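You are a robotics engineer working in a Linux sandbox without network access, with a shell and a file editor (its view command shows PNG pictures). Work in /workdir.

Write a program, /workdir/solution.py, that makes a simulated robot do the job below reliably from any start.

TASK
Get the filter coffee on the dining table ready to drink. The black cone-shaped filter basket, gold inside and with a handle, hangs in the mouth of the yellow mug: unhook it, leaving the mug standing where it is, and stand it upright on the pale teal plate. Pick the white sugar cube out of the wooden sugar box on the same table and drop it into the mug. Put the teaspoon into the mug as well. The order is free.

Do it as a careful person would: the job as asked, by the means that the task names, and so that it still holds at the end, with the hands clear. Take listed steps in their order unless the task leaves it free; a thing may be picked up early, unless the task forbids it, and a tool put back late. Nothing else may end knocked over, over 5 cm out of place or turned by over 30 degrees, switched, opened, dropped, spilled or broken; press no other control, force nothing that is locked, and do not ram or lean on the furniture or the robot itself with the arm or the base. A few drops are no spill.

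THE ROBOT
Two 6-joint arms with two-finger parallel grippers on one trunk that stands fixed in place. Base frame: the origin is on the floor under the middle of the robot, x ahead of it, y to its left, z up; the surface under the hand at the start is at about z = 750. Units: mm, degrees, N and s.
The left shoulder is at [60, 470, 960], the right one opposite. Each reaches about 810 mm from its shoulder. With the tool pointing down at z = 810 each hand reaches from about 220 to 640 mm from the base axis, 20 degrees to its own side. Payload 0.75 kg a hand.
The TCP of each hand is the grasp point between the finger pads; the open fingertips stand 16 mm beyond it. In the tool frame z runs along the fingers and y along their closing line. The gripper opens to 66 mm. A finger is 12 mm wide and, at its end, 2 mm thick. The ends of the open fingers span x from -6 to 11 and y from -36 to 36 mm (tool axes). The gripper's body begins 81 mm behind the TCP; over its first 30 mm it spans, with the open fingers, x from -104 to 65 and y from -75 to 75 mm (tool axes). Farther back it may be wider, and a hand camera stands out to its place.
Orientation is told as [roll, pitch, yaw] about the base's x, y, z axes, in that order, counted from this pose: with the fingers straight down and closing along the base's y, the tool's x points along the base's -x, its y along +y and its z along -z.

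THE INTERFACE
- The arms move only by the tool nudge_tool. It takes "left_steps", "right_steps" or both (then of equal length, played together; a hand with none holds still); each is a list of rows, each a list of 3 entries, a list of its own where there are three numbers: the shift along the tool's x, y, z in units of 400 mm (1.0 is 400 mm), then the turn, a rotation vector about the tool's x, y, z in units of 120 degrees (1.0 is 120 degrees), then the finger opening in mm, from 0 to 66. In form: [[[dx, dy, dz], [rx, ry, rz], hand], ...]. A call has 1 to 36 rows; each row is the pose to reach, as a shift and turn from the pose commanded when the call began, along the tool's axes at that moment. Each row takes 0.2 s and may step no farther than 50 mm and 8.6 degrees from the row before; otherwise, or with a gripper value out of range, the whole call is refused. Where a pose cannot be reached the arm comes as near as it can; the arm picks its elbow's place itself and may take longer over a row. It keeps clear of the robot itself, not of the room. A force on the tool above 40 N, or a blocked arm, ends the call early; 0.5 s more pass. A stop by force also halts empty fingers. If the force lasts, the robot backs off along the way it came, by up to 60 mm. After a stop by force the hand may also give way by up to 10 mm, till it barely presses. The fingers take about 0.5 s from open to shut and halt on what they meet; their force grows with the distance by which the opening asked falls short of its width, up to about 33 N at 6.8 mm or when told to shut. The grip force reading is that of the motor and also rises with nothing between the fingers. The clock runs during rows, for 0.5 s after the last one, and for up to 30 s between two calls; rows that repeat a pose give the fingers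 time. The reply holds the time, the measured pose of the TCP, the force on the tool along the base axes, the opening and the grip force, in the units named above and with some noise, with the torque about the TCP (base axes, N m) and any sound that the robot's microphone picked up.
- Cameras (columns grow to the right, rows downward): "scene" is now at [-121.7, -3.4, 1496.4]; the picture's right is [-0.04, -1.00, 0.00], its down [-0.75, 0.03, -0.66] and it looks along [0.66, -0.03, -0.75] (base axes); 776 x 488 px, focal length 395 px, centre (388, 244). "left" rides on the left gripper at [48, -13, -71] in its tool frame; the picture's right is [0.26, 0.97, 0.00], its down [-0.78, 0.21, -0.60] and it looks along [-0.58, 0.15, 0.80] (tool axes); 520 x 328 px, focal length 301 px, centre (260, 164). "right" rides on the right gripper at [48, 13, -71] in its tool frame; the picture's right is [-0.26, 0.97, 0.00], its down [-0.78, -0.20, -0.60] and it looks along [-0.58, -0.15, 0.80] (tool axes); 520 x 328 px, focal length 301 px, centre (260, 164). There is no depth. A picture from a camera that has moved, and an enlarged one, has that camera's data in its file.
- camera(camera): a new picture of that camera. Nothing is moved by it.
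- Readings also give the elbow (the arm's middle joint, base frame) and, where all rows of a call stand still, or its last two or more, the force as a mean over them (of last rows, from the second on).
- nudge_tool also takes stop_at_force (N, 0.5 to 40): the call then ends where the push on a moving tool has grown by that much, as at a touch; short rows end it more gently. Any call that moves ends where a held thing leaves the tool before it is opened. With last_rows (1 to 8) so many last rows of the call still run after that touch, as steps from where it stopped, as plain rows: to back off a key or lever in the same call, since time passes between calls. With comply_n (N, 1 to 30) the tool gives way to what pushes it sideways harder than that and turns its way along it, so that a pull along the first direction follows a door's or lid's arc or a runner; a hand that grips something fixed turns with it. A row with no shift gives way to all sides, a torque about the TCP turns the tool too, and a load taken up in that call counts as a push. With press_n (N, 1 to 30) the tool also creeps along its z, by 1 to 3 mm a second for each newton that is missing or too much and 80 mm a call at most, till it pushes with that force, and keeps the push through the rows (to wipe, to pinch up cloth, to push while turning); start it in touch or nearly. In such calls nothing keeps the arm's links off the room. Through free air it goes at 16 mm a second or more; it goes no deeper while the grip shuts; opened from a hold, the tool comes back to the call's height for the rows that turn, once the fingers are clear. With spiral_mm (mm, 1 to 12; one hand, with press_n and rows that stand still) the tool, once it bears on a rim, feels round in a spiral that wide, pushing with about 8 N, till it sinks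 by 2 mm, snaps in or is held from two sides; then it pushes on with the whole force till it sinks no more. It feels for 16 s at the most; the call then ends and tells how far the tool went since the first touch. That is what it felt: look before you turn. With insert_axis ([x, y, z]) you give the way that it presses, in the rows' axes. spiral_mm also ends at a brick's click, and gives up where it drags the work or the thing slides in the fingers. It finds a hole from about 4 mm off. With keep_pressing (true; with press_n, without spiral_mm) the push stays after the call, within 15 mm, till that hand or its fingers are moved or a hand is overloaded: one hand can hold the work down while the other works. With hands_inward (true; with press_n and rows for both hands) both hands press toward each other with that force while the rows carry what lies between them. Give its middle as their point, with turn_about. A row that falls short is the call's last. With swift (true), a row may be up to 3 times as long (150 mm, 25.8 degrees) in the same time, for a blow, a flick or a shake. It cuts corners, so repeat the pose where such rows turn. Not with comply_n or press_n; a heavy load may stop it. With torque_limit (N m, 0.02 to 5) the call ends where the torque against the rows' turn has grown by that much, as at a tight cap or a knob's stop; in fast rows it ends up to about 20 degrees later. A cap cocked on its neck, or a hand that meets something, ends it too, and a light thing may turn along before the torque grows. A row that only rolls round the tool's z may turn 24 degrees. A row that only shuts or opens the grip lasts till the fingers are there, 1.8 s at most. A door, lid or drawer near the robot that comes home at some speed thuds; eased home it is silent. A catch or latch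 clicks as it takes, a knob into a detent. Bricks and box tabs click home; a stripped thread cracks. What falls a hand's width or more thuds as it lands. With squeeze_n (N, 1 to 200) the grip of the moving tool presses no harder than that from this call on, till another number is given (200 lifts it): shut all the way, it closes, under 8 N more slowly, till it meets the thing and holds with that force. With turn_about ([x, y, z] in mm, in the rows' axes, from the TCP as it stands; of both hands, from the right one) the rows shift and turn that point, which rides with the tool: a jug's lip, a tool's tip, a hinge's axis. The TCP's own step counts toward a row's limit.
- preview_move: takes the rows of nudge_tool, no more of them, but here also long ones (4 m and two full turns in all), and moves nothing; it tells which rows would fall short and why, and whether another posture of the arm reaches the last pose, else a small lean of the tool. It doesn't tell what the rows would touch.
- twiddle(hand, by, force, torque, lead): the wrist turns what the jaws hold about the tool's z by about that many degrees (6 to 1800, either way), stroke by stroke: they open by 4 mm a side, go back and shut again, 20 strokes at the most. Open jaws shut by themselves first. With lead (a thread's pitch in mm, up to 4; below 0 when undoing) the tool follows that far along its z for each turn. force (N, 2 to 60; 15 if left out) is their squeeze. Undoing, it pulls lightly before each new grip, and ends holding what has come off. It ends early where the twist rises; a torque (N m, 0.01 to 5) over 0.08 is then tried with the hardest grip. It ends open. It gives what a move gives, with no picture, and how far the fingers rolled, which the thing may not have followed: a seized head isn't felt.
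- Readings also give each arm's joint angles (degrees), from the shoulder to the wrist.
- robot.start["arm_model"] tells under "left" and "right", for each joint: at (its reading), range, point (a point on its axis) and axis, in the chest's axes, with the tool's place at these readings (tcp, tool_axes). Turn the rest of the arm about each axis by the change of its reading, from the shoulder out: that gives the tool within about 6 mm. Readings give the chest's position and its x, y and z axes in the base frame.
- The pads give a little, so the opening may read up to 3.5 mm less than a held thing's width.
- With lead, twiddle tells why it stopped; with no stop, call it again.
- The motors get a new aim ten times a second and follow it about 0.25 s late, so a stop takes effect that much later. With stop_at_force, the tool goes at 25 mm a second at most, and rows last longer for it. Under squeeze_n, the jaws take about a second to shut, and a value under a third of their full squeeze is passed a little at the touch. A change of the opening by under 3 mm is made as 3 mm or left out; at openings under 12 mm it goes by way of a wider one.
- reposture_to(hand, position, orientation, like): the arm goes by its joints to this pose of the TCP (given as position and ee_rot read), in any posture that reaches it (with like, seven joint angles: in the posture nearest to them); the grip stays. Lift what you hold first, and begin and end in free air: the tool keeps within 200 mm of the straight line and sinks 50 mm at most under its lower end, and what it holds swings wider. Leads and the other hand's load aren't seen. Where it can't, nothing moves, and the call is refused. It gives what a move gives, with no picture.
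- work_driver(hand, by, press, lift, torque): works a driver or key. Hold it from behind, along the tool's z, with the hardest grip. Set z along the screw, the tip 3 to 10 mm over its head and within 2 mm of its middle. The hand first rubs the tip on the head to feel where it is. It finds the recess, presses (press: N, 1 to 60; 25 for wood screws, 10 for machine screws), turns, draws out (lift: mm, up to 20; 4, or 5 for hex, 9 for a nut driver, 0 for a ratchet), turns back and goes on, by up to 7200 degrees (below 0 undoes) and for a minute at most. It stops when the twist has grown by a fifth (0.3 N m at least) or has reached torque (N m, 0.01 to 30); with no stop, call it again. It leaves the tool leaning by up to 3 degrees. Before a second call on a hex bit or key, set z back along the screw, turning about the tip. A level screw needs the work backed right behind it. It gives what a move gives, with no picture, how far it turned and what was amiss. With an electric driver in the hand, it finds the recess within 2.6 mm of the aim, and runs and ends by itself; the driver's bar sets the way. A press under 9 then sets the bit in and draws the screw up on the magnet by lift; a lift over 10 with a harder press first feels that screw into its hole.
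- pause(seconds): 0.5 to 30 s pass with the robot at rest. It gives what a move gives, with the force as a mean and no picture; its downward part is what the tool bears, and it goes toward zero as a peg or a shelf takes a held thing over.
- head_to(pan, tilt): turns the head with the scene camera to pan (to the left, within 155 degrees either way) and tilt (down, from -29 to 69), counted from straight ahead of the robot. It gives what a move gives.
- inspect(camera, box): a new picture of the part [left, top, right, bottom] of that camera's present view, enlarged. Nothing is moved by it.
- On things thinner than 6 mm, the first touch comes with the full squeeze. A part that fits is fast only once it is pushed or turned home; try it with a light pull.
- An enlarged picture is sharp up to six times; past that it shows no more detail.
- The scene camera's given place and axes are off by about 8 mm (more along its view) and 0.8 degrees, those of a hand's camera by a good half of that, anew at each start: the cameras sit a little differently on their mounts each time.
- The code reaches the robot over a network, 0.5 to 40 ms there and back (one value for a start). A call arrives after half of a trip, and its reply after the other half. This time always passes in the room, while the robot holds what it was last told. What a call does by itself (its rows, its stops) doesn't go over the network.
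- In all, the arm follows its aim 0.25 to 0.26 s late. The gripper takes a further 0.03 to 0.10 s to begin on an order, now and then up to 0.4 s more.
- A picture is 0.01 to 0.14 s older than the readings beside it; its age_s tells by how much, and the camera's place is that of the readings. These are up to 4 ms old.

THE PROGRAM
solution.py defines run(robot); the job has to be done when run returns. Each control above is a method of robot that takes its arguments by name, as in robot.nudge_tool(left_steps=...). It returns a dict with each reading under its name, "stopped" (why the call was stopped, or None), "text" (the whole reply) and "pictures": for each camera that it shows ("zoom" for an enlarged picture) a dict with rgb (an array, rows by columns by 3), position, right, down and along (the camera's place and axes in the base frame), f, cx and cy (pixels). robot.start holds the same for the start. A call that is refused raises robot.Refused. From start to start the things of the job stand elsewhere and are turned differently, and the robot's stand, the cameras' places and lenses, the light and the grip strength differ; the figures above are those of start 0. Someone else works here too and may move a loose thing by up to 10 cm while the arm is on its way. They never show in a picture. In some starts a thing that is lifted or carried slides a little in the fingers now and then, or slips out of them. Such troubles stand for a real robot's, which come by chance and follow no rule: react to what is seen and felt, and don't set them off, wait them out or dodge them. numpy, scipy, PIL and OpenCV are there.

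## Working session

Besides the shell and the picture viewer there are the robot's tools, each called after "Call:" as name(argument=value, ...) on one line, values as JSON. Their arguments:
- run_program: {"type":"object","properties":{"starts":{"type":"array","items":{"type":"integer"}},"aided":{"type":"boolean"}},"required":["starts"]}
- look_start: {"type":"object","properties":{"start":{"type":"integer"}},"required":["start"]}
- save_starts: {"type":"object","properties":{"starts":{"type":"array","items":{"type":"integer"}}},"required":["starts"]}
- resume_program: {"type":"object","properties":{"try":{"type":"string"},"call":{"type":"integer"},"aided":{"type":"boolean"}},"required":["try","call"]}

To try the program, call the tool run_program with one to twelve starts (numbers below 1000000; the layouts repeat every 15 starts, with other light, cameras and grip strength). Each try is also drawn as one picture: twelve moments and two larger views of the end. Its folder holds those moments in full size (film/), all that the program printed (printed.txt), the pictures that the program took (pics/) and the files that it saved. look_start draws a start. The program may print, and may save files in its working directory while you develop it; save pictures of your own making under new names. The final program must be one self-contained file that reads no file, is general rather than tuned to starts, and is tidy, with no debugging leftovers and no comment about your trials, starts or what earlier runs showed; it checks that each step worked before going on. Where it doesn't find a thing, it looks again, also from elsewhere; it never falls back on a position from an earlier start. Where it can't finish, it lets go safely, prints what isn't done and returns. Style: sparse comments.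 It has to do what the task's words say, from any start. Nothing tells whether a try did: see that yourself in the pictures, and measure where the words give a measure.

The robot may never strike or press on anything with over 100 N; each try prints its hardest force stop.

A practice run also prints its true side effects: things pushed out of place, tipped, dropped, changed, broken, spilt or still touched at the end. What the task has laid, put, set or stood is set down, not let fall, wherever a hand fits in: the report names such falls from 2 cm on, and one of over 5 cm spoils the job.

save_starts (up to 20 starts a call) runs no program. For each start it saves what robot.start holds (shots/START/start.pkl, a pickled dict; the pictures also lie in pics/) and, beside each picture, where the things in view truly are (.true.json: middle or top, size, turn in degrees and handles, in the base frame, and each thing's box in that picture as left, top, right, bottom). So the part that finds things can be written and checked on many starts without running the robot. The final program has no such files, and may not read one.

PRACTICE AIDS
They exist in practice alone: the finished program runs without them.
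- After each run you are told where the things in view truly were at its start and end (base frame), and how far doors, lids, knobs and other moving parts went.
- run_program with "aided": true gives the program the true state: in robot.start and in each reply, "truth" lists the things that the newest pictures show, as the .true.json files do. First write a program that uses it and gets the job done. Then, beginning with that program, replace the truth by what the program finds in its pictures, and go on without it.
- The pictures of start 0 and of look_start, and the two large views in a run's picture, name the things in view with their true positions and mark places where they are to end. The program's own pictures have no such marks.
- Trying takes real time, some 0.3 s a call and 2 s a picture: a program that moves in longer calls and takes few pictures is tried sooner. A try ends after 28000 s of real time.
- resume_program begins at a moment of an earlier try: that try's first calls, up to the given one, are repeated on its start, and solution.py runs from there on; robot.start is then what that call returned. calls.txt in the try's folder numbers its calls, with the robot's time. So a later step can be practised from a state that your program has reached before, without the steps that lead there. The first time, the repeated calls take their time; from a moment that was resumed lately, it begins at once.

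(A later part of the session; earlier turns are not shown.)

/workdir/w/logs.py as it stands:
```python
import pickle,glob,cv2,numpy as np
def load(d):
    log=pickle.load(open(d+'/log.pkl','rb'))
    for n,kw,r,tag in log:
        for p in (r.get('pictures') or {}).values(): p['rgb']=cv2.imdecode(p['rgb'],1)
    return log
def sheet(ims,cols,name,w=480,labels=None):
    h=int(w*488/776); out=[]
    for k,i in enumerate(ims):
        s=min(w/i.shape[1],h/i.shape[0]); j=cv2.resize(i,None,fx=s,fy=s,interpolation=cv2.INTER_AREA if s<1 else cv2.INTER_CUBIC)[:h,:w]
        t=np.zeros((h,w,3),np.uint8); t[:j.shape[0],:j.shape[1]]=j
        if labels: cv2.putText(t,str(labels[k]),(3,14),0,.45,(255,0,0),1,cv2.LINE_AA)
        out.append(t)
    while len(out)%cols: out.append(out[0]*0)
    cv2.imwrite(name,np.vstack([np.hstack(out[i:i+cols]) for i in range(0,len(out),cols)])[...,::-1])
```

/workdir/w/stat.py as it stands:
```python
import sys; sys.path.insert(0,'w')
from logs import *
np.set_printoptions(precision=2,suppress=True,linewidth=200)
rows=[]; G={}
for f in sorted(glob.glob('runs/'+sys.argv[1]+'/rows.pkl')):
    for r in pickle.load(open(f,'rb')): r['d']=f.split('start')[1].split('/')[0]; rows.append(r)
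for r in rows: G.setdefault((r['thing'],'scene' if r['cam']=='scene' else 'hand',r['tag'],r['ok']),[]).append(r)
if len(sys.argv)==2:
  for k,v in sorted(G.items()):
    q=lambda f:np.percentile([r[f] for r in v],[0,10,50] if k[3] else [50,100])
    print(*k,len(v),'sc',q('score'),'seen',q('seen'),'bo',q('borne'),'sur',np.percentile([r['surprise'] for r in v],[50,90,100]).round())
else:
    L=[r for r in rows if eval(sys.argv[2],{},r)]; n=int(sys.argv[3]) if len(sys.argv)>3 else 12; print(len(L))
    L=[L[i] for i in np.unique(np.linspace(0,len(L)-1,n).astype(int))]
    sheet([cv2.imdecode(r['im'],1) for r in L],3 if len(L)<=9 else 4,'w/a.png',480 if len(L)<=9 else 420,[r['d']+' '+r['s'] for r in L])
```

View /workdir/runs/010_start0/film.png

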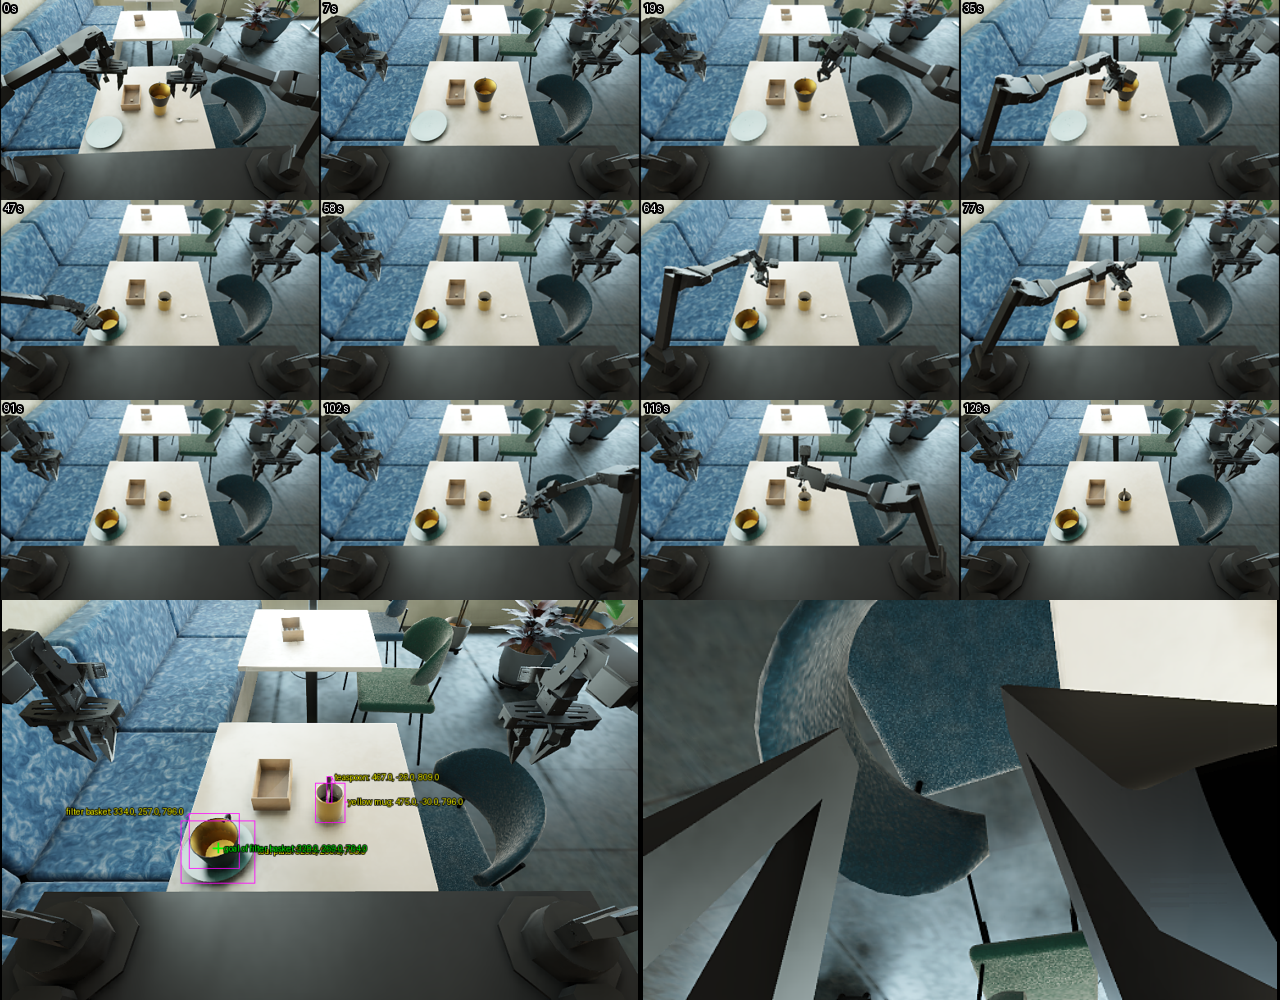

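```bash
cd /workdir; cut -c1-210 runs/010_start0/trace.txt
```

```text
  #1 t2.6 l 10 [ 330.4  399.9 1079.3] [-0.6, 0.5, 0.0] F [13.7, -3.9, 7.6] gap 66.0 follow travel park
  #2 t5.5 r 12 [ 330.8 -399.4 1079.6] [0.8, 0.2, 0.0] F [14.5, 4.4, 5.8] gap 66.0 follow travel park
  #4 camera scene None
  #5 inspect scene None
  #6 inspect scene None
     SEE 6 scene basket ok sc 0.58 seen 1.00 bo 0.99 sur 0 [468.9 -26.9 840.8   0.5  -0.2   0. ] [-0.9  0.   8.3 -0.  -0.6 -0. ]
  #7 inspect scene None
  #8 inspect scene None
     SEE 8 scene mug ok sc 0.15 seen 0.36 bo 1.02 sur 0 [472.2 -27.6 750.    0.    0.   -0. ] [-0.9  0.1  8.1 -0.1 -0.6  0. ]
  #9 inspect scene None
  #10 inspect scene None
     SEE 10 scene box ok sc 0.57 seen 1.00 bo 0.99 sur 0 [568.4 142.7 750.   -0.    0.1   0. ] [-1.4 -0.   6.8 -0.  -0.8 -0. ]
  #11 inspect scene None
  #12 inspect scene None
     SEE 12 scene plate ok sc 0.49 seen 1.00 bo 0.97 sur 0 [337.6 267.5 750.    0.   -0.2   0.2] [-1.   0.3  8.1 -0.3 -0.6  0. ]
overlook left 0.051486133366615984 [ 403.2   57.5 1040.5] [-44.1  58.4 -55.5 -15.7  71.6 -15.2]
  #13 t12.0 l 14 [ 402.2   60.2 1043.7] [-21.6, -15.6, -23.7] F [-13.4, 14.5, -6.5] gap 66.0 follow travel overlook
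  #14 camera left None
     SEE 14 left basket ok sc 0.24 seen 0.93 bo 0.60 sur 4 [461.4 -32.9 840.9   0.   -0.4   0. ] [ 2.8  0.6  2.3  2.   2.2 -2.9]
     SEE 14 left box ok sc 0.14 seen 0.53 bo 0.80 sur 6 [554.3 135.7 750.   -0.    0.2  -0.3] [ 3.1  1.  -0.4  2.5  1.8  0.4]
  #15 t15.7 l 14 [ 328.4  399.1 1079.3] [-3.5, -1.0, 0.2] F [13.9, -3.5, 6.6] gap 66.0 follow travel park
overlook right 0.01979286211019006 [ 393.5 -102.9 1039.4] [ 46.7  62.1 -58.6   2.8  77.9 -16.6]
  #16 t19.1 r 14 [ 392.  -104.9 1043.2] [-1.6, -15.8, 63.1] F [-12.6, -13.9, -6.8] gap 66.0 follow travel overlook
  #17 camera right None
     SEE 17 right basket ok sc 0.20 seen 0.89 bo 0.92 sur 2 [462.7 -35.6 840.    0.   -0.7   0. ] [-1.2  1.7  2.2  1.8 -3.4 -1.7]
     SEE 17 right box ok sc 0.26 seen 0.48 bo 1.00 sur 2 [556.9 134.2 749.9  -0.    0.2  -0.3] [-1.6  1.9  3.   1.7 -3.5 -1.4]
     SEE 17 right plate NO sc 0.09 seen 1.00 bo 0.36 sur 0 [331.4 256.3 750.1   0.1  -0.2   1. ] [-1.6  1.9  3.   1.7 -3.5 -1.4]
  #18 t22.8 r 14 [ 333.3 -401.6 1076.1] [-1.7, 2.8, -1.4] F [14.0, 4.2, 5.4] gap 66.0 follow travel park
  #19 inspect scene None
     SEE 19 scene basket ok sc 0.61 seen 1.00 bo 1.00 sur 1 [462.7 -35.3 840.6   0.1  -0.6   0. ] [-8.7 -3.3  9.8 -0.4 -0.5 -0.1]
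  #20 inspect scene None
     SEE 20 scene plate ok sc 0.51 seen 1.00 bo 0.97 sur 0 [329.3 261.7 750.    0.   -0.3   0.2] [-8.1 -3.2 10.7 -0.4 -0.5 -0.1]
  #21 inspect scene None
     SEE 21 scene mug ok sc 0.15 seen 0.37 bo 1.00 sur -0 [465.  -35.5 750.    0.    0.    2.7] [-8.1 -3.2 10.6 -0.4 -0.5 -0.1]
basket plan left 0.0053409857939635775 15.0 [413.7 -11.1 900.1] [-50.2  40.7 -51.6 -13.3  61.1  74.5]
  #22 t28.7 l 24 [413.7  31.4 978.8] [13.8, -17.4, -122.6] F [-10.8, 12.1, -2.2] gap 43.9 follow travel close_in
  #23 inspect left None
     SEE 23 left basket ok sc 0.27 seen 0.71 bo 0.87 sur 7 [462.3 -34.1 840.9   0.1  -0.3   0. ] [ 4.7 -3.8 -5.7  3.4  1.5  0.1]
  #24 t30.1 l 4 [407.1   9.9 949.4] [13.1, -17.9, -122.6] F [-11.8, 14.9, -2.1] gap 43.9 follow glide steer
  #25 inspect left None
     SEE 25 left basket ok sc 0.23 seen 0.48 bo 0.86 sur 2 [462.5 -34.6 841.1  -0.   -0.3   0. ] [ 4.5 -3.8 -6.5  3.4  1.2  0. ]
  #26 t31.7 l 5 [409.5  -6.8 907.2] [12.8, -17.9, -122.5] F [-14.0, 18.3, -1.2] gap 43.9 follow glide steer
  #27 inspect left None
     SEE 27 left basket ok sc 0.18 seen 0.37 bo 0.87 sur 1 [462.8 -34.7 841.1  -0.1  -0.3   0. ] [ 4.4 -3.9 -6.9  3.5  1.   0. ]
  #28 t32.9 l 2 [409.6  -8.5 907.6] [12.9, -18.0, -122.6] F [-15.5, 18.5, 0.1] gap 2.3 grip take move_basket
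      * filter basket [469.0, -41.0, 885.0] yaw -11.0 tilt 3 [840.0, 930.0]
  #29 t34.7 l 6 [407.5  -6.7 937.3] [12.0, -17.6, -122.6] F [-1.0, 0.3, -9.5] gap 2.3 follow glide shift
      * filter basket [467.0, -39.0, 913.0] yaw -11.0 tilt 3 [869.0, 958.0]
  #30 t39.5 l 21 [278.2 288.7 862.1] [14.2, -17.4, -120.8] F [2.4, 1.6, 7.6] gap 2.3 follow glide carry_basket
      * filter basket [333.0, 257.0, 842.0] yaw -10.0 tilt 3 [798.0, 885.0]
  #31 inspect scene None
     SEE 31 scene plate ok sc 0.25 seen 1.00 bo 0.69 sur 0 [330.2 262.5 750.    0.   -0.3   0.2] [-7.  -2.7 11.  -0.4 -0.4 -0. ]
  #32 t41.0 l 5 [277.  290.1 833. ] [13.4, -16.4, -120.6] F [0.9, 2.2, 5.9] gap 2.3 follow glide steer
      * filter basket [331.0, 258.0, 812.0] yaw -10.0 tilt 2 [768.0, 857.0]
  #33 t42.0 l 2 [278.2 290.4 830.7] [13.6, -16.1, -120.6] F [2.5, -0.7, 7.7] gap 2.3 follow glide touch_down
      * filter basket [332.0, 258.0, 810.0] yaw -10.0 tilt 3 [766.0, 855.0]
  #34 t43.1 l 2 [277.5 290.2 827.1] [13.4, -16.6, -120.4] F [2.4, 0.9, 4.4] gap 2.3 follow glide touch_down
      * filter basket [331.0, 258.0, 806.0] yaw -10.0 tilt 2 [763.0, 850.0]
  #35 t44.0 l 2 [278.  290.  825.2] [13.5, -16.4, -120.1] F [2.5, 0.6, 7.4] gap 2.3 follow glide touch_down
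  #36 t44.9 l 2 [276.5 290.1 822.7] [13.4, -16.5, -120.5] F [2.5, 0.1, 6.8] gap 2.3 follow glide touch_down
      * filter basket [330.0, 258.0, 802.0] yaw -10.0 tilt 2 [758.0, 846.0]
  #37 t45.9 l 2 [277.8 290.7 820.5] [13.5, -15.8, -120.5] F [2.3, 1.5, 5.7] gap 2.3 follow glide touch_down
      * filter basket [331.0, 258.0, 800.0] yaw -10.0 tilt 3 [755.0, 845.0]
  #38 t46.8 l 2 [278.  289.8 818.3] [13.8, -16.2, -120.6] F [-0.9, -0.8, 5.7] gap 2.3 follow glide touch_down
  #39 t47.7 l 2 [278.5 290.2 817.8] [13.6, -16.3, -119.8] F [-2.9, 4.9, 14.7] gap 2.3 follow glide touch_down
      * filter basket [332.0, 258.0, 798.0] yaw -10.0 tilt 2 [755.0, 842.0]
  #40 t48.6 l 2 [278.9 290.1 818. ] [14.0, -16.1, -120.8] F [-3.9, 6.5, 21.4] gap 2.3 follow glide touch_down
      * filter basket [332.0, 256.0, 798.0] yaw -11.0 tilt 2 [755.0, 842.0]
  #41 t49.4 l 1 [278.3 290.9 817.6] [13.7, -16.1, -120.3] F [1.1, 1.2, 4.1] gap 2.3 touch_down stand_basket move_basket
  #42 t50.5 l 2 [275.3 291.4 816.6] [12.9, -16.0, -120.7] F [-2.0, 1.0, 4.0] gap 43.7 grip let_go move_basket
      * filter basket [334.0, 257.0, 796.0] yaw -12.0 tilt 0 [756.0, 837.0]
  #43 t52.4 l 7 [271.3 314.3 876.1] [12.8, -16.9, -121.1] F [-0.6, -1.6, -11.9] gap 43.7 follow glide shift
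  #44 t57.8 l 24 [ 324.4  404.5 1084.1] [-4.1, 0.2, -0.6] F [1.7, -1.0, -7.2] gap 43.7 follow travel park
  #45 inspect scene None
  #46 inspect scene None
     SEE 46 scene basket ok sc 0.50 seen 1.00 bo 0.85 sur 0 [321.2 253.5 755.2  -0.1  -0.3   0. ] [-6.9 -2.7 11.3 -0.4 -0.4 -0.1]
  #47 inspect scene None
     SEE 47 scene plate ok sc 0.34 seen 0.75 bo 0.96 sur 0 [330.2 262.6 750.    0.   -0.3   0.1] [-6.8 -2.7 11.5 -0.4 -0.4 -0.1]
  #48 inspect scene None
     SEE 48 scene mug ok sc 0.44 seen 1.00 bo 0.74 sur 1 [465.  -34.7 750.   -0.   -0.1   0.6] [-6.3 -2.7 12.6 -0.4 -0.3 -0. ]
  #49 inspect scene None
     SEE 49 scene box ok sc 0.56 seen 1.00 bo 0.94 sur -0 [556.9 134.8 749.9  -0.1   0.3   0. ] [-6.8 -2.7 12.1 -0.4 -0.4 -0.1]
  #50 inspect scene None
     SEE 50 scene cube ok sc 0.56 seen 1.00 bo 0.94 sur 0 [542.5 135.3 755.9   0.   -0.    1.2] [-6.6 -2.7 12.3 -0.4 -0.4 -0. ]
cube plan left 0.060909969420649905 [271.   15.4  -0.3  33.5   0.5  -0.1   4.3] -34.74705329530752
cube plan right 54.65139689718669 [271.3  16.5  -0.4  34.   -0.1   0.1   4. ] 51.43825146917832
  #51 t63.9 l 18 [536.8 182.  855.9] [-1.3, -18.7, -87.1] F [-18.7, 9.5, 0.5] gap 33.8 follow travel close_in
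  #52 inspect left None
     SEE 52 left cube ok sc 0.59 seen 1.00 bo 0.95 sur 1 [542.4 136.  755.9   0.   -0.    1.4] [ 3.6 -5.7 -6.6  3.4  1.2 -0.2]
  #53 t65.3 l 4 [539.1 156.3 819.7] [-0.6, -19.0, -87.8] F [-21.0, 11.0, 2.1] gap 33.8 follow glide steer
  #54 inspect left None
     SEE 54 left cube ok sc 0.56 seen 1.00 bo 0.93 sur 1 [542.6 135.9 755.9  -0.   -0.1   1.5] [ 3.2 -5.6 -6.8  3.4  1.1 -0.3]
  #55 t66.7 l 4 [539.8 145.6 788.5] [-0.6, -18.8, -87.3] F [-20.7, 12.5, 2.5] gap 33.8 follow glide steer
  #56 inspect left None
     SEE 56 left cube ok sc 0.51 seen 1.00 bo 0.89 sur 1 [542.9 136.3 755.9  -0.   -0.1   1.5] [ 3.  -5.5 -6.5  3.5  1.1 -0.4]
  #57 t67.9 l 3 [539.8 142.  766.8] [-1.2, -18.4, -86.8] F [-16.0, 10.8, 5.1] gap 33.8 follow glide steer
  #58 inspect left None
     SEE 58 left cube ok sc 0.48 seen 1.00 bo 0.85 sur 1 [543.1 135.8 755.9  -0.   -0.1   1.5] [ 3.  -5.2 -5.7  3.5  1.1 -0.3]
  #59 t68.9 l 2 [539.8 139.7 765.8] [-0.7, -18.3, -87.2] F [-15.3, 9.9, 4.8] gap 33.8 follow glide steer
  #60 t70.0 l 2 [540.4 138.3 765.9] [-0.6, -18.6, -87.2] F [-5.0, 2.5, 4.6] gap 14.7 grip take move_cube
  #61 t72.3 l 9 [539.8 158.  828.9] [-1.1, -18.5, -87.6] F [16.5, -9.3, -5.6] gap 14.7 follow glide shift
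      * sugar cube [540.0, 158.0, 824.0] yaw 0.0 tilt 0 [818.0, 831.0]
  #62 t73.9 l 5 [538.9 159.1 872.4] [-1.2, -18.3, -87.7] F [-2.5, 1.1, -8.7] gap 14.7 follow glide shift
      * sugar cube [539.0, 159.0, 868.0] yaw 1.0 tilt 0 [862.0, 874.0]
mug plan left 0.012772051995547883 [465.3 -34.3 845. ] [-50.1  31.8 -46.3  -4.1  49.5   1.8]
  #63 t77.0 l 13 [462.9 -28.4 898.2] [-3.8, -26.1, -49.4] F [-8.4, 11.7, 0.5] gap 14.7 follow travel into_mug
      * sugar cube [466.0, -29.0, 894.0] yaw 38.0 tilt 10 [887.0, 901.0]
  #64 inspect scene None
     SEE 64 scene mug ok sc 0.46 seen 1.00 bo 0.76 sur -0 [465.1 -34.2 750.   -0.   -0.2   0.5] [-6.3 -3.7 12.7 -0.4 -0.3  0.1]
  #65 t78.8 l 6 [462.7 -29.5 853.4] [-3.6, -26.4, -49.2] F [4.1, -2.7, 5.9] gap 14.7 follow glide steer
      * sugar cube [465.0, -30.0, 849.0] yaw 38.0 tilt 10 [842.0, 856.0]
  #66 t80.2 l 2 [462.7 -29.4 852.4] [-3.5, -26.4, -49.2] F [3.6, -3.0, 5.9] gap 29.9 grip let_go move_cube
      * sugar cube [466.0, -27.0, 762.0] yaw 39.0 tilt 0 [756.0, 768.0]
  #67 t82.1 l 7 [445.2  -8.5 909.4] [-3.5, -26.4, -49.3] F [16.2, -19.7, -0.5] gap 29.9 follow glide shift
  #68 t86.2 l 18 [ 327.   405.  1085.4] [-4.3, -0.3, -0.8] F [10.4, -2.4, 3.9] gap 29.9 follow travel park
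  #69 inspect scene None
     SEE 69 scene cube NO sc 0.08 seen 0.22 bo 0.29 sur 0 [537.   -1.  750.   -0.    0.    0.2] [-6.3 -3.7 12.7 -0.4 -0.3  0.1]
  #70 inspect scene None
  #71 inspect scene None
     SEE 71 scene spoon ok sc 0.59 seen 1.00 bo 0.97 sur 0 [ 394.2 -183.7  750.     0.    -0.    90.9] [-6.1 -3.7 12.9 -0.4 -0.3  0.1]
  #72 inspect scene None
     SEE 72 scene mug ok sc 0.45 seen 1.00 bo 0.76 sur -0 [464.8 -34.1 750.   -0.   -0.3   1.2] [-5.8 -3.7 13.3 -0.4 -0.3  0.1]
  #73 inspect scene None
spoon plan right 0.025846573284409004 0.025846573284409004 180 -28 [  21.5   47.1 -103.    49.1   37.8   69.4]
spoon plan right 0.013504957260641779 0.06740250186799643 180 -16 [ 28.1  48.  -98.7  23.8  37.9  98.2]
spoon plan right 0.005301351191416854 0.22457493425934083 180 0 [ 36.2  45.5 -91.   -1.8  47.8 126.9]
spoon plan right 0.02876798395843011 0.1787679839584301 0 36 [  18.7   45.8 -104.4   62.7   41.6 -125.3]
spoon plan right 0.013480382172320698 0.21502586889556963 0 20 [ 27.2  48.  -99.2  31.3  37.5 -89. ]
  #74 t96.2 r 19 [ 396.7 -250.2  841.5] [-3.1, 27.9, -89.0] F [3.4, -0.7, 5.7] gap 29.9 follow travel close_in
  #75 inspect right None
     SEE 75 right spoon ok sc 0.22 seen 0.39 bo 0.98 sur 18 [ 389.  -179.8  750.2   -0.    -0.    89.9] [ 1.5 -2.5 -0.2  2.  -3.9 -1.9]
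  #76 t97.8 r 5 [ 387.7 -236.1  792.7] [-4.6, 27.7, -90.7] F [4.3, -0.1, 5.8] gap 29.9 follow glide steer
  #77 inspect right None
     SEE 77 right spoon ok sc 0.15 seen 0.27 bo 1.00 sur 2 [ 388.4 -179.2  750.2   -0.    -0.    89.8] [ 1.7 -3.2  0.1  2.2 -3.8 -1.7]
  #78 t99.0 r 3 [ 383.2 -224.1  766.7] [-4.4, 27.8, -90.2] F [-9.5, -5.0, 6.6] gap 29.9 follow glide steer
  #79 t99.9 r 2 [ 386.  -222.   767.2] [-3.8, 27.5, -89.7] F [-10.1, -5.7, 5.4] gap 29.9 follow glide steer
  #80 inspect right None
     SEE 80 right spoon ok sc 0.15 seen 0.26 bo 1.00 sur 2 [ 388.  -178.7  750.2   -0.    -0.    89.7] [ 2.  -3.6  0.6  2.3 -3.7 -1.7]
  #81 t101.0 r 2 [ 386.  -217.3  758.8] [-4.0, 27.8, -90.7] F [-9.9, -5.9, 6.1] gap 29.9 follow glide steer
  #82 t101.9 r 2 [ 386.4 -214.3  756.5] [-3.8, 28.0, -89.8] F [-9.4, -5.3, 6.5] gap 29.9 follow glide touch_down
  #83 t102.8 r 2 [ 386.7 -212.7  754.9] [-3.6, 28.0, -90.1] F [-2.1, -1.9, 4.6] gap 29.9 follow glide touch_down
  #84 t103.7 r 2 [ 386.7 -212.9  753.5] [-3.5, 27.9, -89.9] F [-0.4, -1.7, 9.3] gap 29.9 follow glide touch_down
  #85 t104.7 r 2 [ 387.1 -212.7  753.5] [-3.4, 28.1, -89.9] F [-2.3, -1.2, 11.0] gap 29.7 follow glide touch_down
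  #86 t105.6 r 2 [ 387.5 -212.6  753.5] [-3.3, 28.4, -89.7] F [-4.6, -2.6, 16.0] gap 29.4 follow glide touch_down
  #87 t106.3 r 1 [ 387.2 -212.5  753.5] [-3.5, 28.3, -90.1] F [-1.0, 0.1, 8.8] gap 29.9 touch_down move_spoon place_spoon
  #88 t107.4 r 2 [ 388.2 -213.9  753.7] [-3.7, 28.0, -90.5] F [-2.8, -0.4, 6.7] gap 10.8 grip take move_spoon
  #89 t109.8 r 9 [ 384.1 -216.8  818.4] [-4.3, 26.5, -90.7] F [-0.7, -1.5, -10.7] gap 10.8 follow glide shift
      * teaspoon [387.0, -180.0, 820.0] yaw 91.0 tilt 1 [816.0, 824.0]
  #90 t111.3 r 5 [ 384.5 -217.6  863.1] [-4.0, 25.7, -90.7] F [-2.6, -0.5, -10.1] gap 10.8 follow glide shift
      * teaspoon [387.0, -179.0, 865.0] yaw 91.0 tilt 1 [861.0, 870.0]
mug plan right 0.014711587726617879 [476.6 -32.6 867. ] [ 61.3  34.2 -58.5 -56.9  58.6  94.3]
  #91 t116.3 r 22 [497.6 -29.8 970.3] [-2.4, -48.9, -4.5] F [-12.5, -24.1, -4.0] gap 10.8 follow travel into_mug
      * teaspoon [482.0, -24.0, 933.0] yaw -179.0 tilt 76 [868.0, 998.0]
  #92 inspect scene None
     SEE 92 scene mug ok sc 0.41 seen 1.00 bo 0.78 sur -0 [461.4 -32.  749.9   0.1  -0.3  -0.5] [-5.9 -0.6 13.3 -0.1 -0.1 -0.5]
  #93 t119.3 r 12 [475.8 -28.6 869.5] [-3.1, -50.2, -3.3] F [2.0, 5.0, 5.6] gap 10.8 follow glide steer
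      * teaspoon [458.0, -23.0, 830.0] yaw -176.0 tilt 76 [765.0, 895.0]
  #94 t120.5 r 2 [476.3 -28.3 868.7] [-3.3, -50.7, -2.8] F [-2.1, -4.6, 3.6] gap 35.9 grip let_go move_spoon
      * teaspoon [467.0, -26.0, 809.0] yaw 176.0 tilt 57 [751.0, 867.0]
  #95 t122.2 r 6 [474.3 -27.6 913. ] [-4.0, -50.0, -2.1] F [-0.6, -1.9, -8.6] gap 35.9 follow glide shift
  #96 t126.1 r 17 [ 329.3 -396.1 1079.4] [-2.6, 2.5, -2.2] F [13.7, 5.2, 6.1] gap 35.9 follow travel park
  #97 inspect scene None
     SEE 97 scene mug ok sc 0.43 seen 1.00 bo 0.79 sur -0 [461.3 -32.1 749.9   0.1  -0.4  -0.2] [-5.7 -0.6 13.7 -0.1 -0.1 -0.5]
  #98 inspect scene None
! mouth [np.int64(2831), np.int64(2306), np.int64(1659)]
Done.
cpu 13
```

Call:
run_program(starts=[2,3,4,5,6,7,8,9,10,11,12,13], aided=true)

```text
start 2: the program ran to its end; ended at 168 s after 124 calls; force stops 0; side effects: none; picture: runs/011_start2/film.png
truly, at the start (base frame, mm): filter basket middle [524.0, -30.0, 882.0], turned 0.0 degrees; teal plate middle [350.0, 278.0, 758.0], turned -105.0 degrees; sugar cube middle [590.0, 140.0, 762.0], turned 0.0 degrees; yellow mug middle [525.0, -30.0, 796.0], turned 0.0 degrees; teaspoon middle [440.0, -180.0, 753.0], turned 90.0 degrees; wooden sugar box middle [605.0, 140.0, 777.0], turned 0.0 degrees
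truly, at the end (base frame, mm): filter basket middle [361.0, 268.0, 796.0], turned -30.0 degrees; teal plate middle [350.0, 278.0, 758.0], turned -105.0 degrees; yellow mug middle [525.0, -30.0, 796.0], turned 0.0 degrees; teaspoon middle [516.0, -31.0, 808.0], turned 179.0 degrees
  #92 !! stopped in row 7 (right hand): the held thing left the tool; the commanded pose is now the measured one []
! mouth [np.int64(15), np.int64(0), np.int64(0)]
! mouth [np.int64(2938), np.int64(2121), np.int64(1441)]
Done.
cpu 24

start 3: the program ran to its end; ended at 138 s after 107 calls; force stops 0; side effects: none; picture: runs/011_start3/film.png
truly, at the start (base frame, mm): filter basket middle [524.0, 20.0, 882.0], turned 0.0 degrees; teal plate middle [340.0, 212.0, 758.0], turned 174.0 degrees; sugar cube middle [590.0, 190.0, 762.0], turned 0.0 degrees; yellow mug middle [525.0, 20.0, 796.0], turned 0.0 degrees; teaspoon middle [440.0, -130.0, 753.0], turned 90.0 degrees; wooden sugar box middle [605.0, 190.0, 777.0], turned 0.0 degrees
truly, at the end (base frame, mm): filter basket middle [357.0, 218.0, 796.0], turned 18.0 degrees; teal plate middle [340.0, 212.0, 758.0], turned 174.0 degrees; yellow mug middle [525.0, 20.0, 796.0], turned 0.0 degrees; teaspoon middle [507.0, 27.0, 809.0], turned -36.0 degrees
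! mouth [np.int64(1639), np.int64(962), np.int64(242)]
Done.
cpu 17

start 4: the program ran to its end; ended at 130 s after 98 calls; force stops 0; side effects: none; picture: runs/011_start4/film.png
truly, at the start (base frame, mm): filter basket middle [524.0, -30.0, 882.0], turned 0.0 degrees; teal plate middle [383.0, 158.0, 758.0], turned -88.0 degrees; sugar cube middle [590.0, 140.0, 762.0], turned 0.0 degrees; yellow mug middle [525.0, -30.0, 796.0], turned 0.0 degrees; teaspoon middle [440.0, -180.0, 753.0], turned 90.0 degrees; wooden sugar box middle [605.0, 140.0, 777.0], turned 0.0 degrees
truly, at the end (base frame, mm): filter basket middle [388.0, 170.0, 796.0], turned 63.0 degrees; teal plate middle [383.0, 158.0, 758.0], turned -89.0 degrees; sugar cube middle [516.0, -17.0, 764.0], turned -10.0 degrees; yellow mug middle [525.0, -30.0, 796.0], turned 0.0 degrees; teaspoon middle [513.0, -23.0, 809.0], turned -95.0 degrees
! mouth [np.int64(1576), np.int64(982), np.int64(597)]
Done.
cpu 15

start 5: the program ran to its end; ended at 154 s after 116 calls; force stops 0; side effects: none; picture: runs/011_start5/film.png
truly, at the start (base frame, mm): filter basket middle [524.0, -30.0, 882.0], turned 0.0 degrees; teal plate middle [365.0, 266.0, 758.0], turned -75.0 degrees; sugar cube middle [590.0, 140.0, 762.0], turned 0.0 degrees; yellow mug middle [525.0, -30.0, 796.0], turned 0.0 degrees; teaspoon middle [440.0, -180.0, 753.0], turned 90.0 degrees; wooden sugar box middle [605.0, 140.0, 777.0], turned 0.0 degrees
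truly, at the end (base frame, mm): filter basket middle [380.0, 267.0, 796.0], turned -7.0 degrees; teal plate middle [365.0, 266.0, 758.0], turned -75.0 degrees; sugar cube middle [489.0, -42.0, 764.0], turned 70.0 degrees; yellow mug middle [525.0, -30.0, 796.0], turned 0.0 degrees; teaspoon middle [526.0, -28.0, 814.0], turned -167.0 degrees
! mouth [np.int64(2736), np.int64(2135), np.int64(1433)]
Done.
cpu 18

start 6: the program ran to its end; ended at 139 s after 108 calls; force stops 0; side effects: none; picture: runs/011_start6/film.png
truly, at the start (base frame, mm): filter basket middle [474.0, -80.0, 882.0], turned 0.0 degrees; teal plate middle [313.0, 134.0, 758.0], turned -30.0 degrees; sugar cube middle [540.0, 90.0, 762.0], turned 0.0 degrees; yellow mug middle [475.0, -80.0, 796.0], turned 0.0 degrees; teaspoon middle [390.0, -230.0, 753.0], turned 90.0 degrees; wooden sugar box middle [555.0, 90.0, 777.0], turned 0.0 degrees
truly, at the end (base frame, mm): filter basket middle [324.0, 139.0, 796.0], turned 51.0 degrees; teal plate middle [313.0, 134.0, 758.0], turned -30.0 degrees; sugar cube middle [479.0, -68.0, 762.0], turned 129.0 degrees; yellow mug middle [475.0, -80.0, 796.0], turned 0.0 degrees; teaspoon middle [463.0, -71.0, 809.0], turned -69.0 degrees
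! mouth [np.int64(1769), np.int64(1019), np.int64(597)]
Done.
cpu 15

start 7: the program ran to its end; ended at 205 s after 148 calls; force stops 0; side effects: none; picture: runs/011_start7/film.png
truly, at the start (base frame, mm): filter basket middle [474.0, -30.0, 882.0], turned 0.0 degrees; teal plate middle [307.0, 278.0, 758.0], turned 75.0 degrees; sugar cube middle [540.0, 140.0, 762.0], turned 0.0 degrees; yellow mug middle [475.0, -30.0, 796.0], turned 0.0 degrees; teaspoon middle [390.0, -180.0, 753.0], turned 90.0 degrees; wooden sugar box middle [555.0, 140.0, 777.0], turned 0.0 degrees
truly, at the end (base frame, mm): filter basket middle [314.0, 268.0, 796.0], turned -30.0 degrees; teal plate middle [307.0, 278.0, 758.0], turned 75.0 degrees; yellow mug middle [475.0, -30.0, 796.0], turned 0.0 degrees; teaspoon middle [460.0, -24.0, 808.0], turned -74.0 degrees
! mouth [np.int64(58), np.int64(11), np.int64(0)]
! mouth [np.int64(1339), np.int64(627), np.int64(408)]
Done.
cpu 22

start 8: the program ran to its end; ended at 123 s after 93 calls; force stops 0; side effects: none; picture: runs/011_start8/film.png
truly, at the start (base frame, mm): filter basket middle [524.0, -30.0, 882.0], turned 0.0 degrees; teal plate middle [371.0, 238.0, 758.0], turned 137.0 degrees; sugar cube middle [590.0, 140.0, 762.0], turned 0.0 degrees; yellow mug middle [525.0, -30.0, 796.0], turned 0.0 degrees; teaspoon middle [440.0, -180.0, 753.0], turned 90.0 degrees
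truly, at the end (base frame, mm): filter basket middle [390.0, 229.0, 796.0], turned -13.0 degrees; teal plate middle [371.0, 238.0, 758.0], turned 137.0 degrees; yellow mug middle [525.0, -30.0, 796.0], turned 0.0 degrees; teaspoon middle [517.0, -10.0, 817.0], turned -105.0 degrees
! mouth [np.int64(1570), np.int64(1096), np.int64(649)]
Done.
cpu 15

start 9: the program ran to its end; ended at 130 s after 101 calls; force stops 0; side effects: none; picture: runs/011_start9/film.png
truly, at the start (base frame, mm): filter basket middle [524.0, -30.0, 882.0], turned 0.0 degrees; teal plate middle [383.0, 165.0, 758.0], turned -77.0 degrees; sugar cube middle [590.0, 140.0, 762.0], turned 0.0 degrees; yellow mug middle [525.0, -30.0, 796.0], turned 0.0 degrees; teaspoon middle [440.0, -180.0, 753.0], turned 90.0 degrees; wooden sugar box middle [605.0, 140.0, 777.0], turned 0.0 degrees
truly, at the end (base frame, mm): filter basket middle [402.0, 172.0, 796.0], turned 29.0 degrees; teal plate middle [383.0, 165.0, 758.0], turned -77.0 degrees; sugar cube middle [519.0, -20.0, 762.0], turned -23.0 degrees; yellow mug middle [525.0, -30.0, 796.0], turned 0.0 degrees; teaspoon middle [510.0, -23.0, 809.0], turned -96.0 degrees
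! mouth [np.int64(1527), np.int64(949), np.int64(542)]
Done.
cpu 15

start 10: the program ran to its end; ended at 283 s after 173 calls; force stops 0; side effects: none; picture: runs/011_start10/film.png
truly, at the start (base frame, mm): filter basket middle [574.0, -30.0, 882.0], turned 0.0 degrees; teal plate middle [418.0, 157.0, 758.0], turned -87.0 degrees; sugar cube middle [640.0, 140.0, 762.0], turned 0.0 degrees; yellow mug middle [575.0, -30.0, 796.0], turned 0.0 degrees; teaspoon middle [490.0, -180.0, 753.0], turned 90.0 degrees
truly, at the end (base frame, mm): filter basket middle [429.0, 171.0, 796.0], turned 53.0 degrees; teal plate middle [418.0, 157.0, 758.0], turned -87.0 degrees; yellow mug middle [575.0, -29.0, 796.0], turned 1.0 degrees; teaspoon middle [557.0, -21.0, 809.0], turned -32.0 degrees
! mouth [np.int64(1844), np.int64(1247), np.int64(323)]
Not done: sugar cube into the mug
cpu 28

start 11: the program ran to its end; ended at 278 s after 202 calls; force stops 0; side effects: none; picture: runs/011_start11/film.png
truly, at the start (base frame, mm): filter basket middle [574.0, 20.0, 882.0], turned 0.0 degrees; teal plate middle [426.0, 305.0, 758.0], turned -89.0 degrees; sugar cube middle [640.0, 190.0, 762.0], turned 0.0 degrees; yellow mug middle [575.0, 20.0, 796.0], turned 0.0 degrees; teaspoon middle [490.0, -130.0, 753.0], turned 90.0 degrees
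truly, at the end (base frame, mm): filter basket middle [451.0, 300.0, 797.0], turned -37.0 degrees; teal plate middle [426.0, 305.0, 758.0], turned -89.0 degrees; yellow mug middle [575.0, 20.0, 796.0], turned 0.0 degrees; teaspoon middle [559.0, 28.0, 809.0], turned -51.0 degrees
! mouth [np.int64(4), np.int64(0), np.int64(0)]
! mouth [np.int64(0), np.int64(0), np.int64(0)]
! mouth [np.int64(1644), np.int64(890), np.int64(189)]
Done.
cpu 30

start 12: the program ran to its end; ended at 273 s after 194 calls; force stops 0; side effects: none; picture: runs/011_start12/film.png
truly, at the start (base frame, mm): filter basket middle [524.0, -30.0, 882.0], turned 0.0 degrees; teal plate middle [348.0, 175.0, 758.0], turned 68.0 degrees; sugar cube middle [590.0, 140.0, 762.0], turned 0.0 degrees; yellow mug middle [525.0, -30.0, 796.0], turned 0.0 degrees; teaspoon middle [440.0, -180.0, 753.0], turned 90.0 degrees
truly, at the end (base frame, mm): filter basket middle [364.0, 189.0, 796.0], turned 31.0 degrees; teal plate middle [348.0, 175.0, 758.0], turned 68.0 degrees; yellow mug middle [525.0, -30.0, 796.0], turned 0.0 degrees; teaspoon middle [510.0, -23.0, 808.0], turned -102.0 degrees
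! mouth [np.int64(1455), np.int64(904), np.int64(476)]
Done.
cpu 40

start 13: the program ran to its end; ended at 129 s after 99 calls; force stops 0; side effects: none; picture: runs/011_start13/film.png
truly, at the start (base frame, mm): filter basket middle [474.0, -30.0, 882.0], turned 0.0 degrees; teal plate middle [318.0, 245.0, 758.0], turned 82.0 degrees; sugar cube middle [540.0, 140.0, 762.0], turned 0.0 degrees; yellow mug middle [475.0, -30.0, 796.0], turned 0.0 degrees; teaspoon middle [390.0, -180.0, 753.0], turned 90.0 degrees; wooden sugar box middle [555.0, 140.0, 777.0], turned 0.0 degrees
truly, at the end (base frame, mm): filter basket middle [335.0, 256.0, 796.0], turned 36.0 degrees; teal plate middle [318.0, 245.0, 758.0], turned 82.0 degrees; yellow mug middle [475.0, -30.0, 796.0], turned 0.0 degrees; teaspoon middle [461.0, -21.0, 809.0], turned -63.0 degrees
! mouth [np.int64(2052), np.int64(1168), np.int64(492)]
Done.
cpu 15
```

```bash
cd /workdir; grep -n "sugar cube" runs/011_start5/trace.txt; tail -32 runs/011_start5/trace.txt | cut -c1-200; python w/stat.py '01[01]_*'
```

```text
92:      * sugar cube [648.0, 106.0, 762.0] yaw 2.0 tilt 0 [756.0, 768.0]
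118:      * sugar cube [650.0, 103.0, 764.0] yaw 13.0 tilt 10 [756.0, 772.0]
120:      * sugar cube [629.0, 138.0, 814.0] yaw 13.0 tilt 9 [807.0, 822.0]
123:      * sugar cube [629.0, 140.0, 857.0] yaw 13.0 tilt 9 [850.0, 865.0]
126:      * sugar cube [513.0, -30.0, 894.0] yaw -139.0 tilt 64 [884.0, 904.0]
130:      * sugar cube [512.0, -32.0, 846.0] yaw -140.0 tilt 64 [836.0, 856.0]
132:      * sugar cube [490.0, -42.0, 764.0] yaw -167.0 tilt 90 [756.0, 772.0]
134:      * sugar cube [490.0, -42.0, 764.0] yaw -162.0 tilt 90 [756.0, 772.0]
182:      * sugar cube [490.0, -42.0, 764.0] yaw -168.0 tilt 90 [756.0, 772.0]
185:      * sugar cube [489.0, -41.0, 764.0] yaw -94.0 tilt 90 [756.0, 772.0]
188:      * sugar cube [489.0, -41.0, 764.0] yaw -72.0 tilt 90 [756.0, 772.0]
193:      * sugar cube [489.0, -42.0, 764.0] yaw 70.0 tilt 88 [756.0, 773.0]
      * teaspoon [439.0, -181.0, 863.0] yaw 91.0 tilt 0 [859.0, 866.0]
mug plan right 0.020445534575009857 [526.4 -25.9 867. ] [ 54.7  33.5 -56.3 -54.1  46.1  81.7]
  #104 t139.6 r 23 [549.7 -24.6 959.7] [-3.2, -48.5, 6.5] F [-16.5, -22.5, -3.7] gap 10.7 follow travel into_mug
      * teaspoon [542.0, -30.0, 922.0] yaw -164.0 tilt 75 [857.0, 987.0]
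  #105 inspect scene None
     SEE 105 scene mug ok sc 0.39 seen 1.00 bo 0.75 sur -1 [511.1 -27.1 750.    0.   -0.3   1.3] [-1.7 -3.7 13.7 -0.2 -0.1  0.4]
  #106 t140.6 r 2 [550.6 -22.3 960.1] [-2.1, -48.4, 6.1] F [-0.4, 2.4, -6.2] gap 10.7 follow glide steer
      * teaspoon [542.0, -27.0, 922.0] yaw -166.0 tilt 75 [858.0, 987.0]
  #107 t141.5 r 2 [551.4 -22.5 965.6] [-1.5, -48.7, 5.2] F [-0.6, -1.1, -8.2] gap 10.7 follow glide steer
      * teaspoon [543.0, -27.0, 928.0] yaw -168.0 tilt 75 [863.0, 992.0]
  #108 t144.4 r 12 [528.1 -30.4 860.4] [-2.7, -49.0, 6.5] F [3.6, 4.4, 4.6] gap 10.7 follow glide steer
      * sugar cube [490.0, -42.0, 764.0] yaw -168.0 tilt 90 [756.0, 772.0]
      * teaspoon [520.0, -37.0, 823.0] yaw -165.0 tilt 76 [758.0, 888.0]
  #109 t145.5 r 2 [523.9 -25.1 862.2] [-2.1, -48.3, 6.3] F [0.2, -1.9, -4.9] gap 10.7 follow glide steer
      * sugar cube [489.0, -41.0, 764.0] yaw -94.0 tilt 90 [756.0, 772.0]
      * teaspoon [515.0, -32.0, 824.0] yaw -167.0 tilt 75 [760.0, 889.0]
  #110 t146.5 r 2 [524.5 -24.1 862.9] [-1.0, -48.5, 5.4] F [9.3, 14.4, -4.8] gap 10.7 follow glide steer
      * sugar cube [489.0, -41.0, 764.0] yaw -72.0 tilt 90 [756.0, 772.0]
      * teaspoon [516.0, -30.0, 825.0] yaw -169.0 tilt 75 [761.0, 890.0]
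  #111 t147.4 r 2 [526.3 -24.6 865.2] [-1.4, -48.9, 5.8] F [10.7, 15.8, -7.0] gap 10.7 follow glide steer
      * teaspoon [518.0, -31.0, 827.0] yaw -168.0 tilt 76 [763.0, 892.0]
  #112 t148.5 r 2 [527.4 -26.2 867. ] [-1.3, -49.0, 5.6] F [2.8, 1.8, -6.4] gap 35.7 grip let_go move_spoon
      * sugar cube [489.0, -42.0, 764.0] yaw 70.0 tilt 88 [756.0, 773.0]
      * teaspoon [526.0, -28.0, 814.0] yaw -167.0 tilt 63 [753.0, 874.0]
  #113 t150.2 r 6 [526.  -26.4 913.6] [-1.6, -48.9, 5.7] F [0.1, -2.1, -8.4] gap 35.7 follow glide shift
  #114 t154.4 r 18 [ 330.1 -399.4 1079.1] [-2.2, -0.3, -0.3] F [11.1, 4.1, 5.5] gap 35.7 follow travel park
  #115 inspect scene None
     SEE 115 scene mug ok sc 0.44 seen 1.00 bo 0.80 sur -0 [511.  -27.3 750.1   0.   -0.4   1.5] [-1.5 -3.7 13.9 -0.2 -0.   0.4]
  #116 inspect scene None
! mouth [np.int64(2736), np.int64(2135), np.int64(1433)]
Done.
cpu 18
basket hand near True 78 sc [0.1  0.12 0.24] seen [0.26 0.34 0.58] bo [0.6  0.67 0.9 ] sur [ 2. 18. 67.]
basket scene wide True 47 sc [0.5  0.51 0.61] seen [1. 1. 1.] bo [0.83 0.87 0.99] sur [ 0.  5. 54.]
box hand near True 29 sc [0.08 0.18 0.25] seen [0.28 0.41 0.52] bo [0.53 0.83 0.96] sur [1. 5. 8.]
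box scene wide True 37 sc [0.52 0.53 0.55] seen [0.9  0.96 1.  ] bo [0.87 0.93 0.99] sur [  0.   0. 490.]
cube hand near False 4 sc [0.04 0.09] seen [0.42 0.83] bo [0.42 0.7 ] sur [0. 0. 0.]
cube hand near True 60 sc [0.09 0.42 0.54] seen [0.26 1.   1.  ] bo [0.8  0.87 0.92] sur [   1.    3. 1745.]
cube hand wide False 1 sc [0.11 0.11] seen [0.36 0.36] bo [0.46 0.46] sur [0. 0. 0.]
cube hand wide True 4 sc [0.1  0.1  0.12] seen [0.31 0.31 0.32] bo [0.6  0.61 0.67] sur [  56. 6689. 9524.]
cube scene wide False 17 sc [0.07 0.08] seen [0.18 0.38] bo [0.47 0.75] sur [0. 0. 0.]
cube scene wide True 20 sc [0.12 0.43 0.55] seen [0.29 0.99 1.  ] bo [0.84 0.84 0.9 ] sur [   0. 3937. 4697.]
mug hand near False 1 sc [0.05 0.05] seen [0.29 0.29] bo [0.47 0.47] sur [0. 0. 0.]
mug hand near True 5 sc [0.05 0.06 0.07] seen [0.26 0.26 0.27] bo [0.45 0.5  0.6 ] sur [1. 4. 5.]
mug scene wide True 124 sc [0.14 0.16 0.43] seen [0.36 0.37 1.  ] bo [0.65 0.75 0.79] sur [-0.  0.  3.]
plate hand near False 1 sc [0.09 0.09] seen [1. 1.] bo [0.36 0.36] sur [0. 0. 0.]
plate hand near True 16 sc [0.1  0.13 0.19] seen [0.24 0.27 0.32] bo [0.6  0.86 1.  ] sur [1. 5. 7.]
plate scene wide True 61 sc [0.22 0.28 0.47] seen [0.73 0.74 1.  ] bo [0.62 0.69 0.97] sur [0. 0. 1.]
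spoon hand near True 56 sc [0.1  0.17 0.23] seen [0.24 0.34 0.41] bo [0.8  0.95 0.99] sur [   1.    5. 1066.]
spoon hand wide False 4 sc [0.03 0.04] seen [0.12 0.23] bo [0.05 0.07] sur [0. 0. 0.]
spoon hand wide True 1 sc [0.32 0.32 0.32] seen [0.61 0.61 0.61] bo [0.86 0.86 0.86] sur [0. 0. 0.]
spoon scene wide False 3 sc [0.4  0.53] seen [0.73 1.  ] bo [0.57 0.68] sur [0. 0. 0.]
spoon scene wide True 18 sc [0.51 0.52 0.57] seen [0.91 1.   1.  ] bo [0.92 0.93 0.94] sur [ 0.  0. 32.]
```

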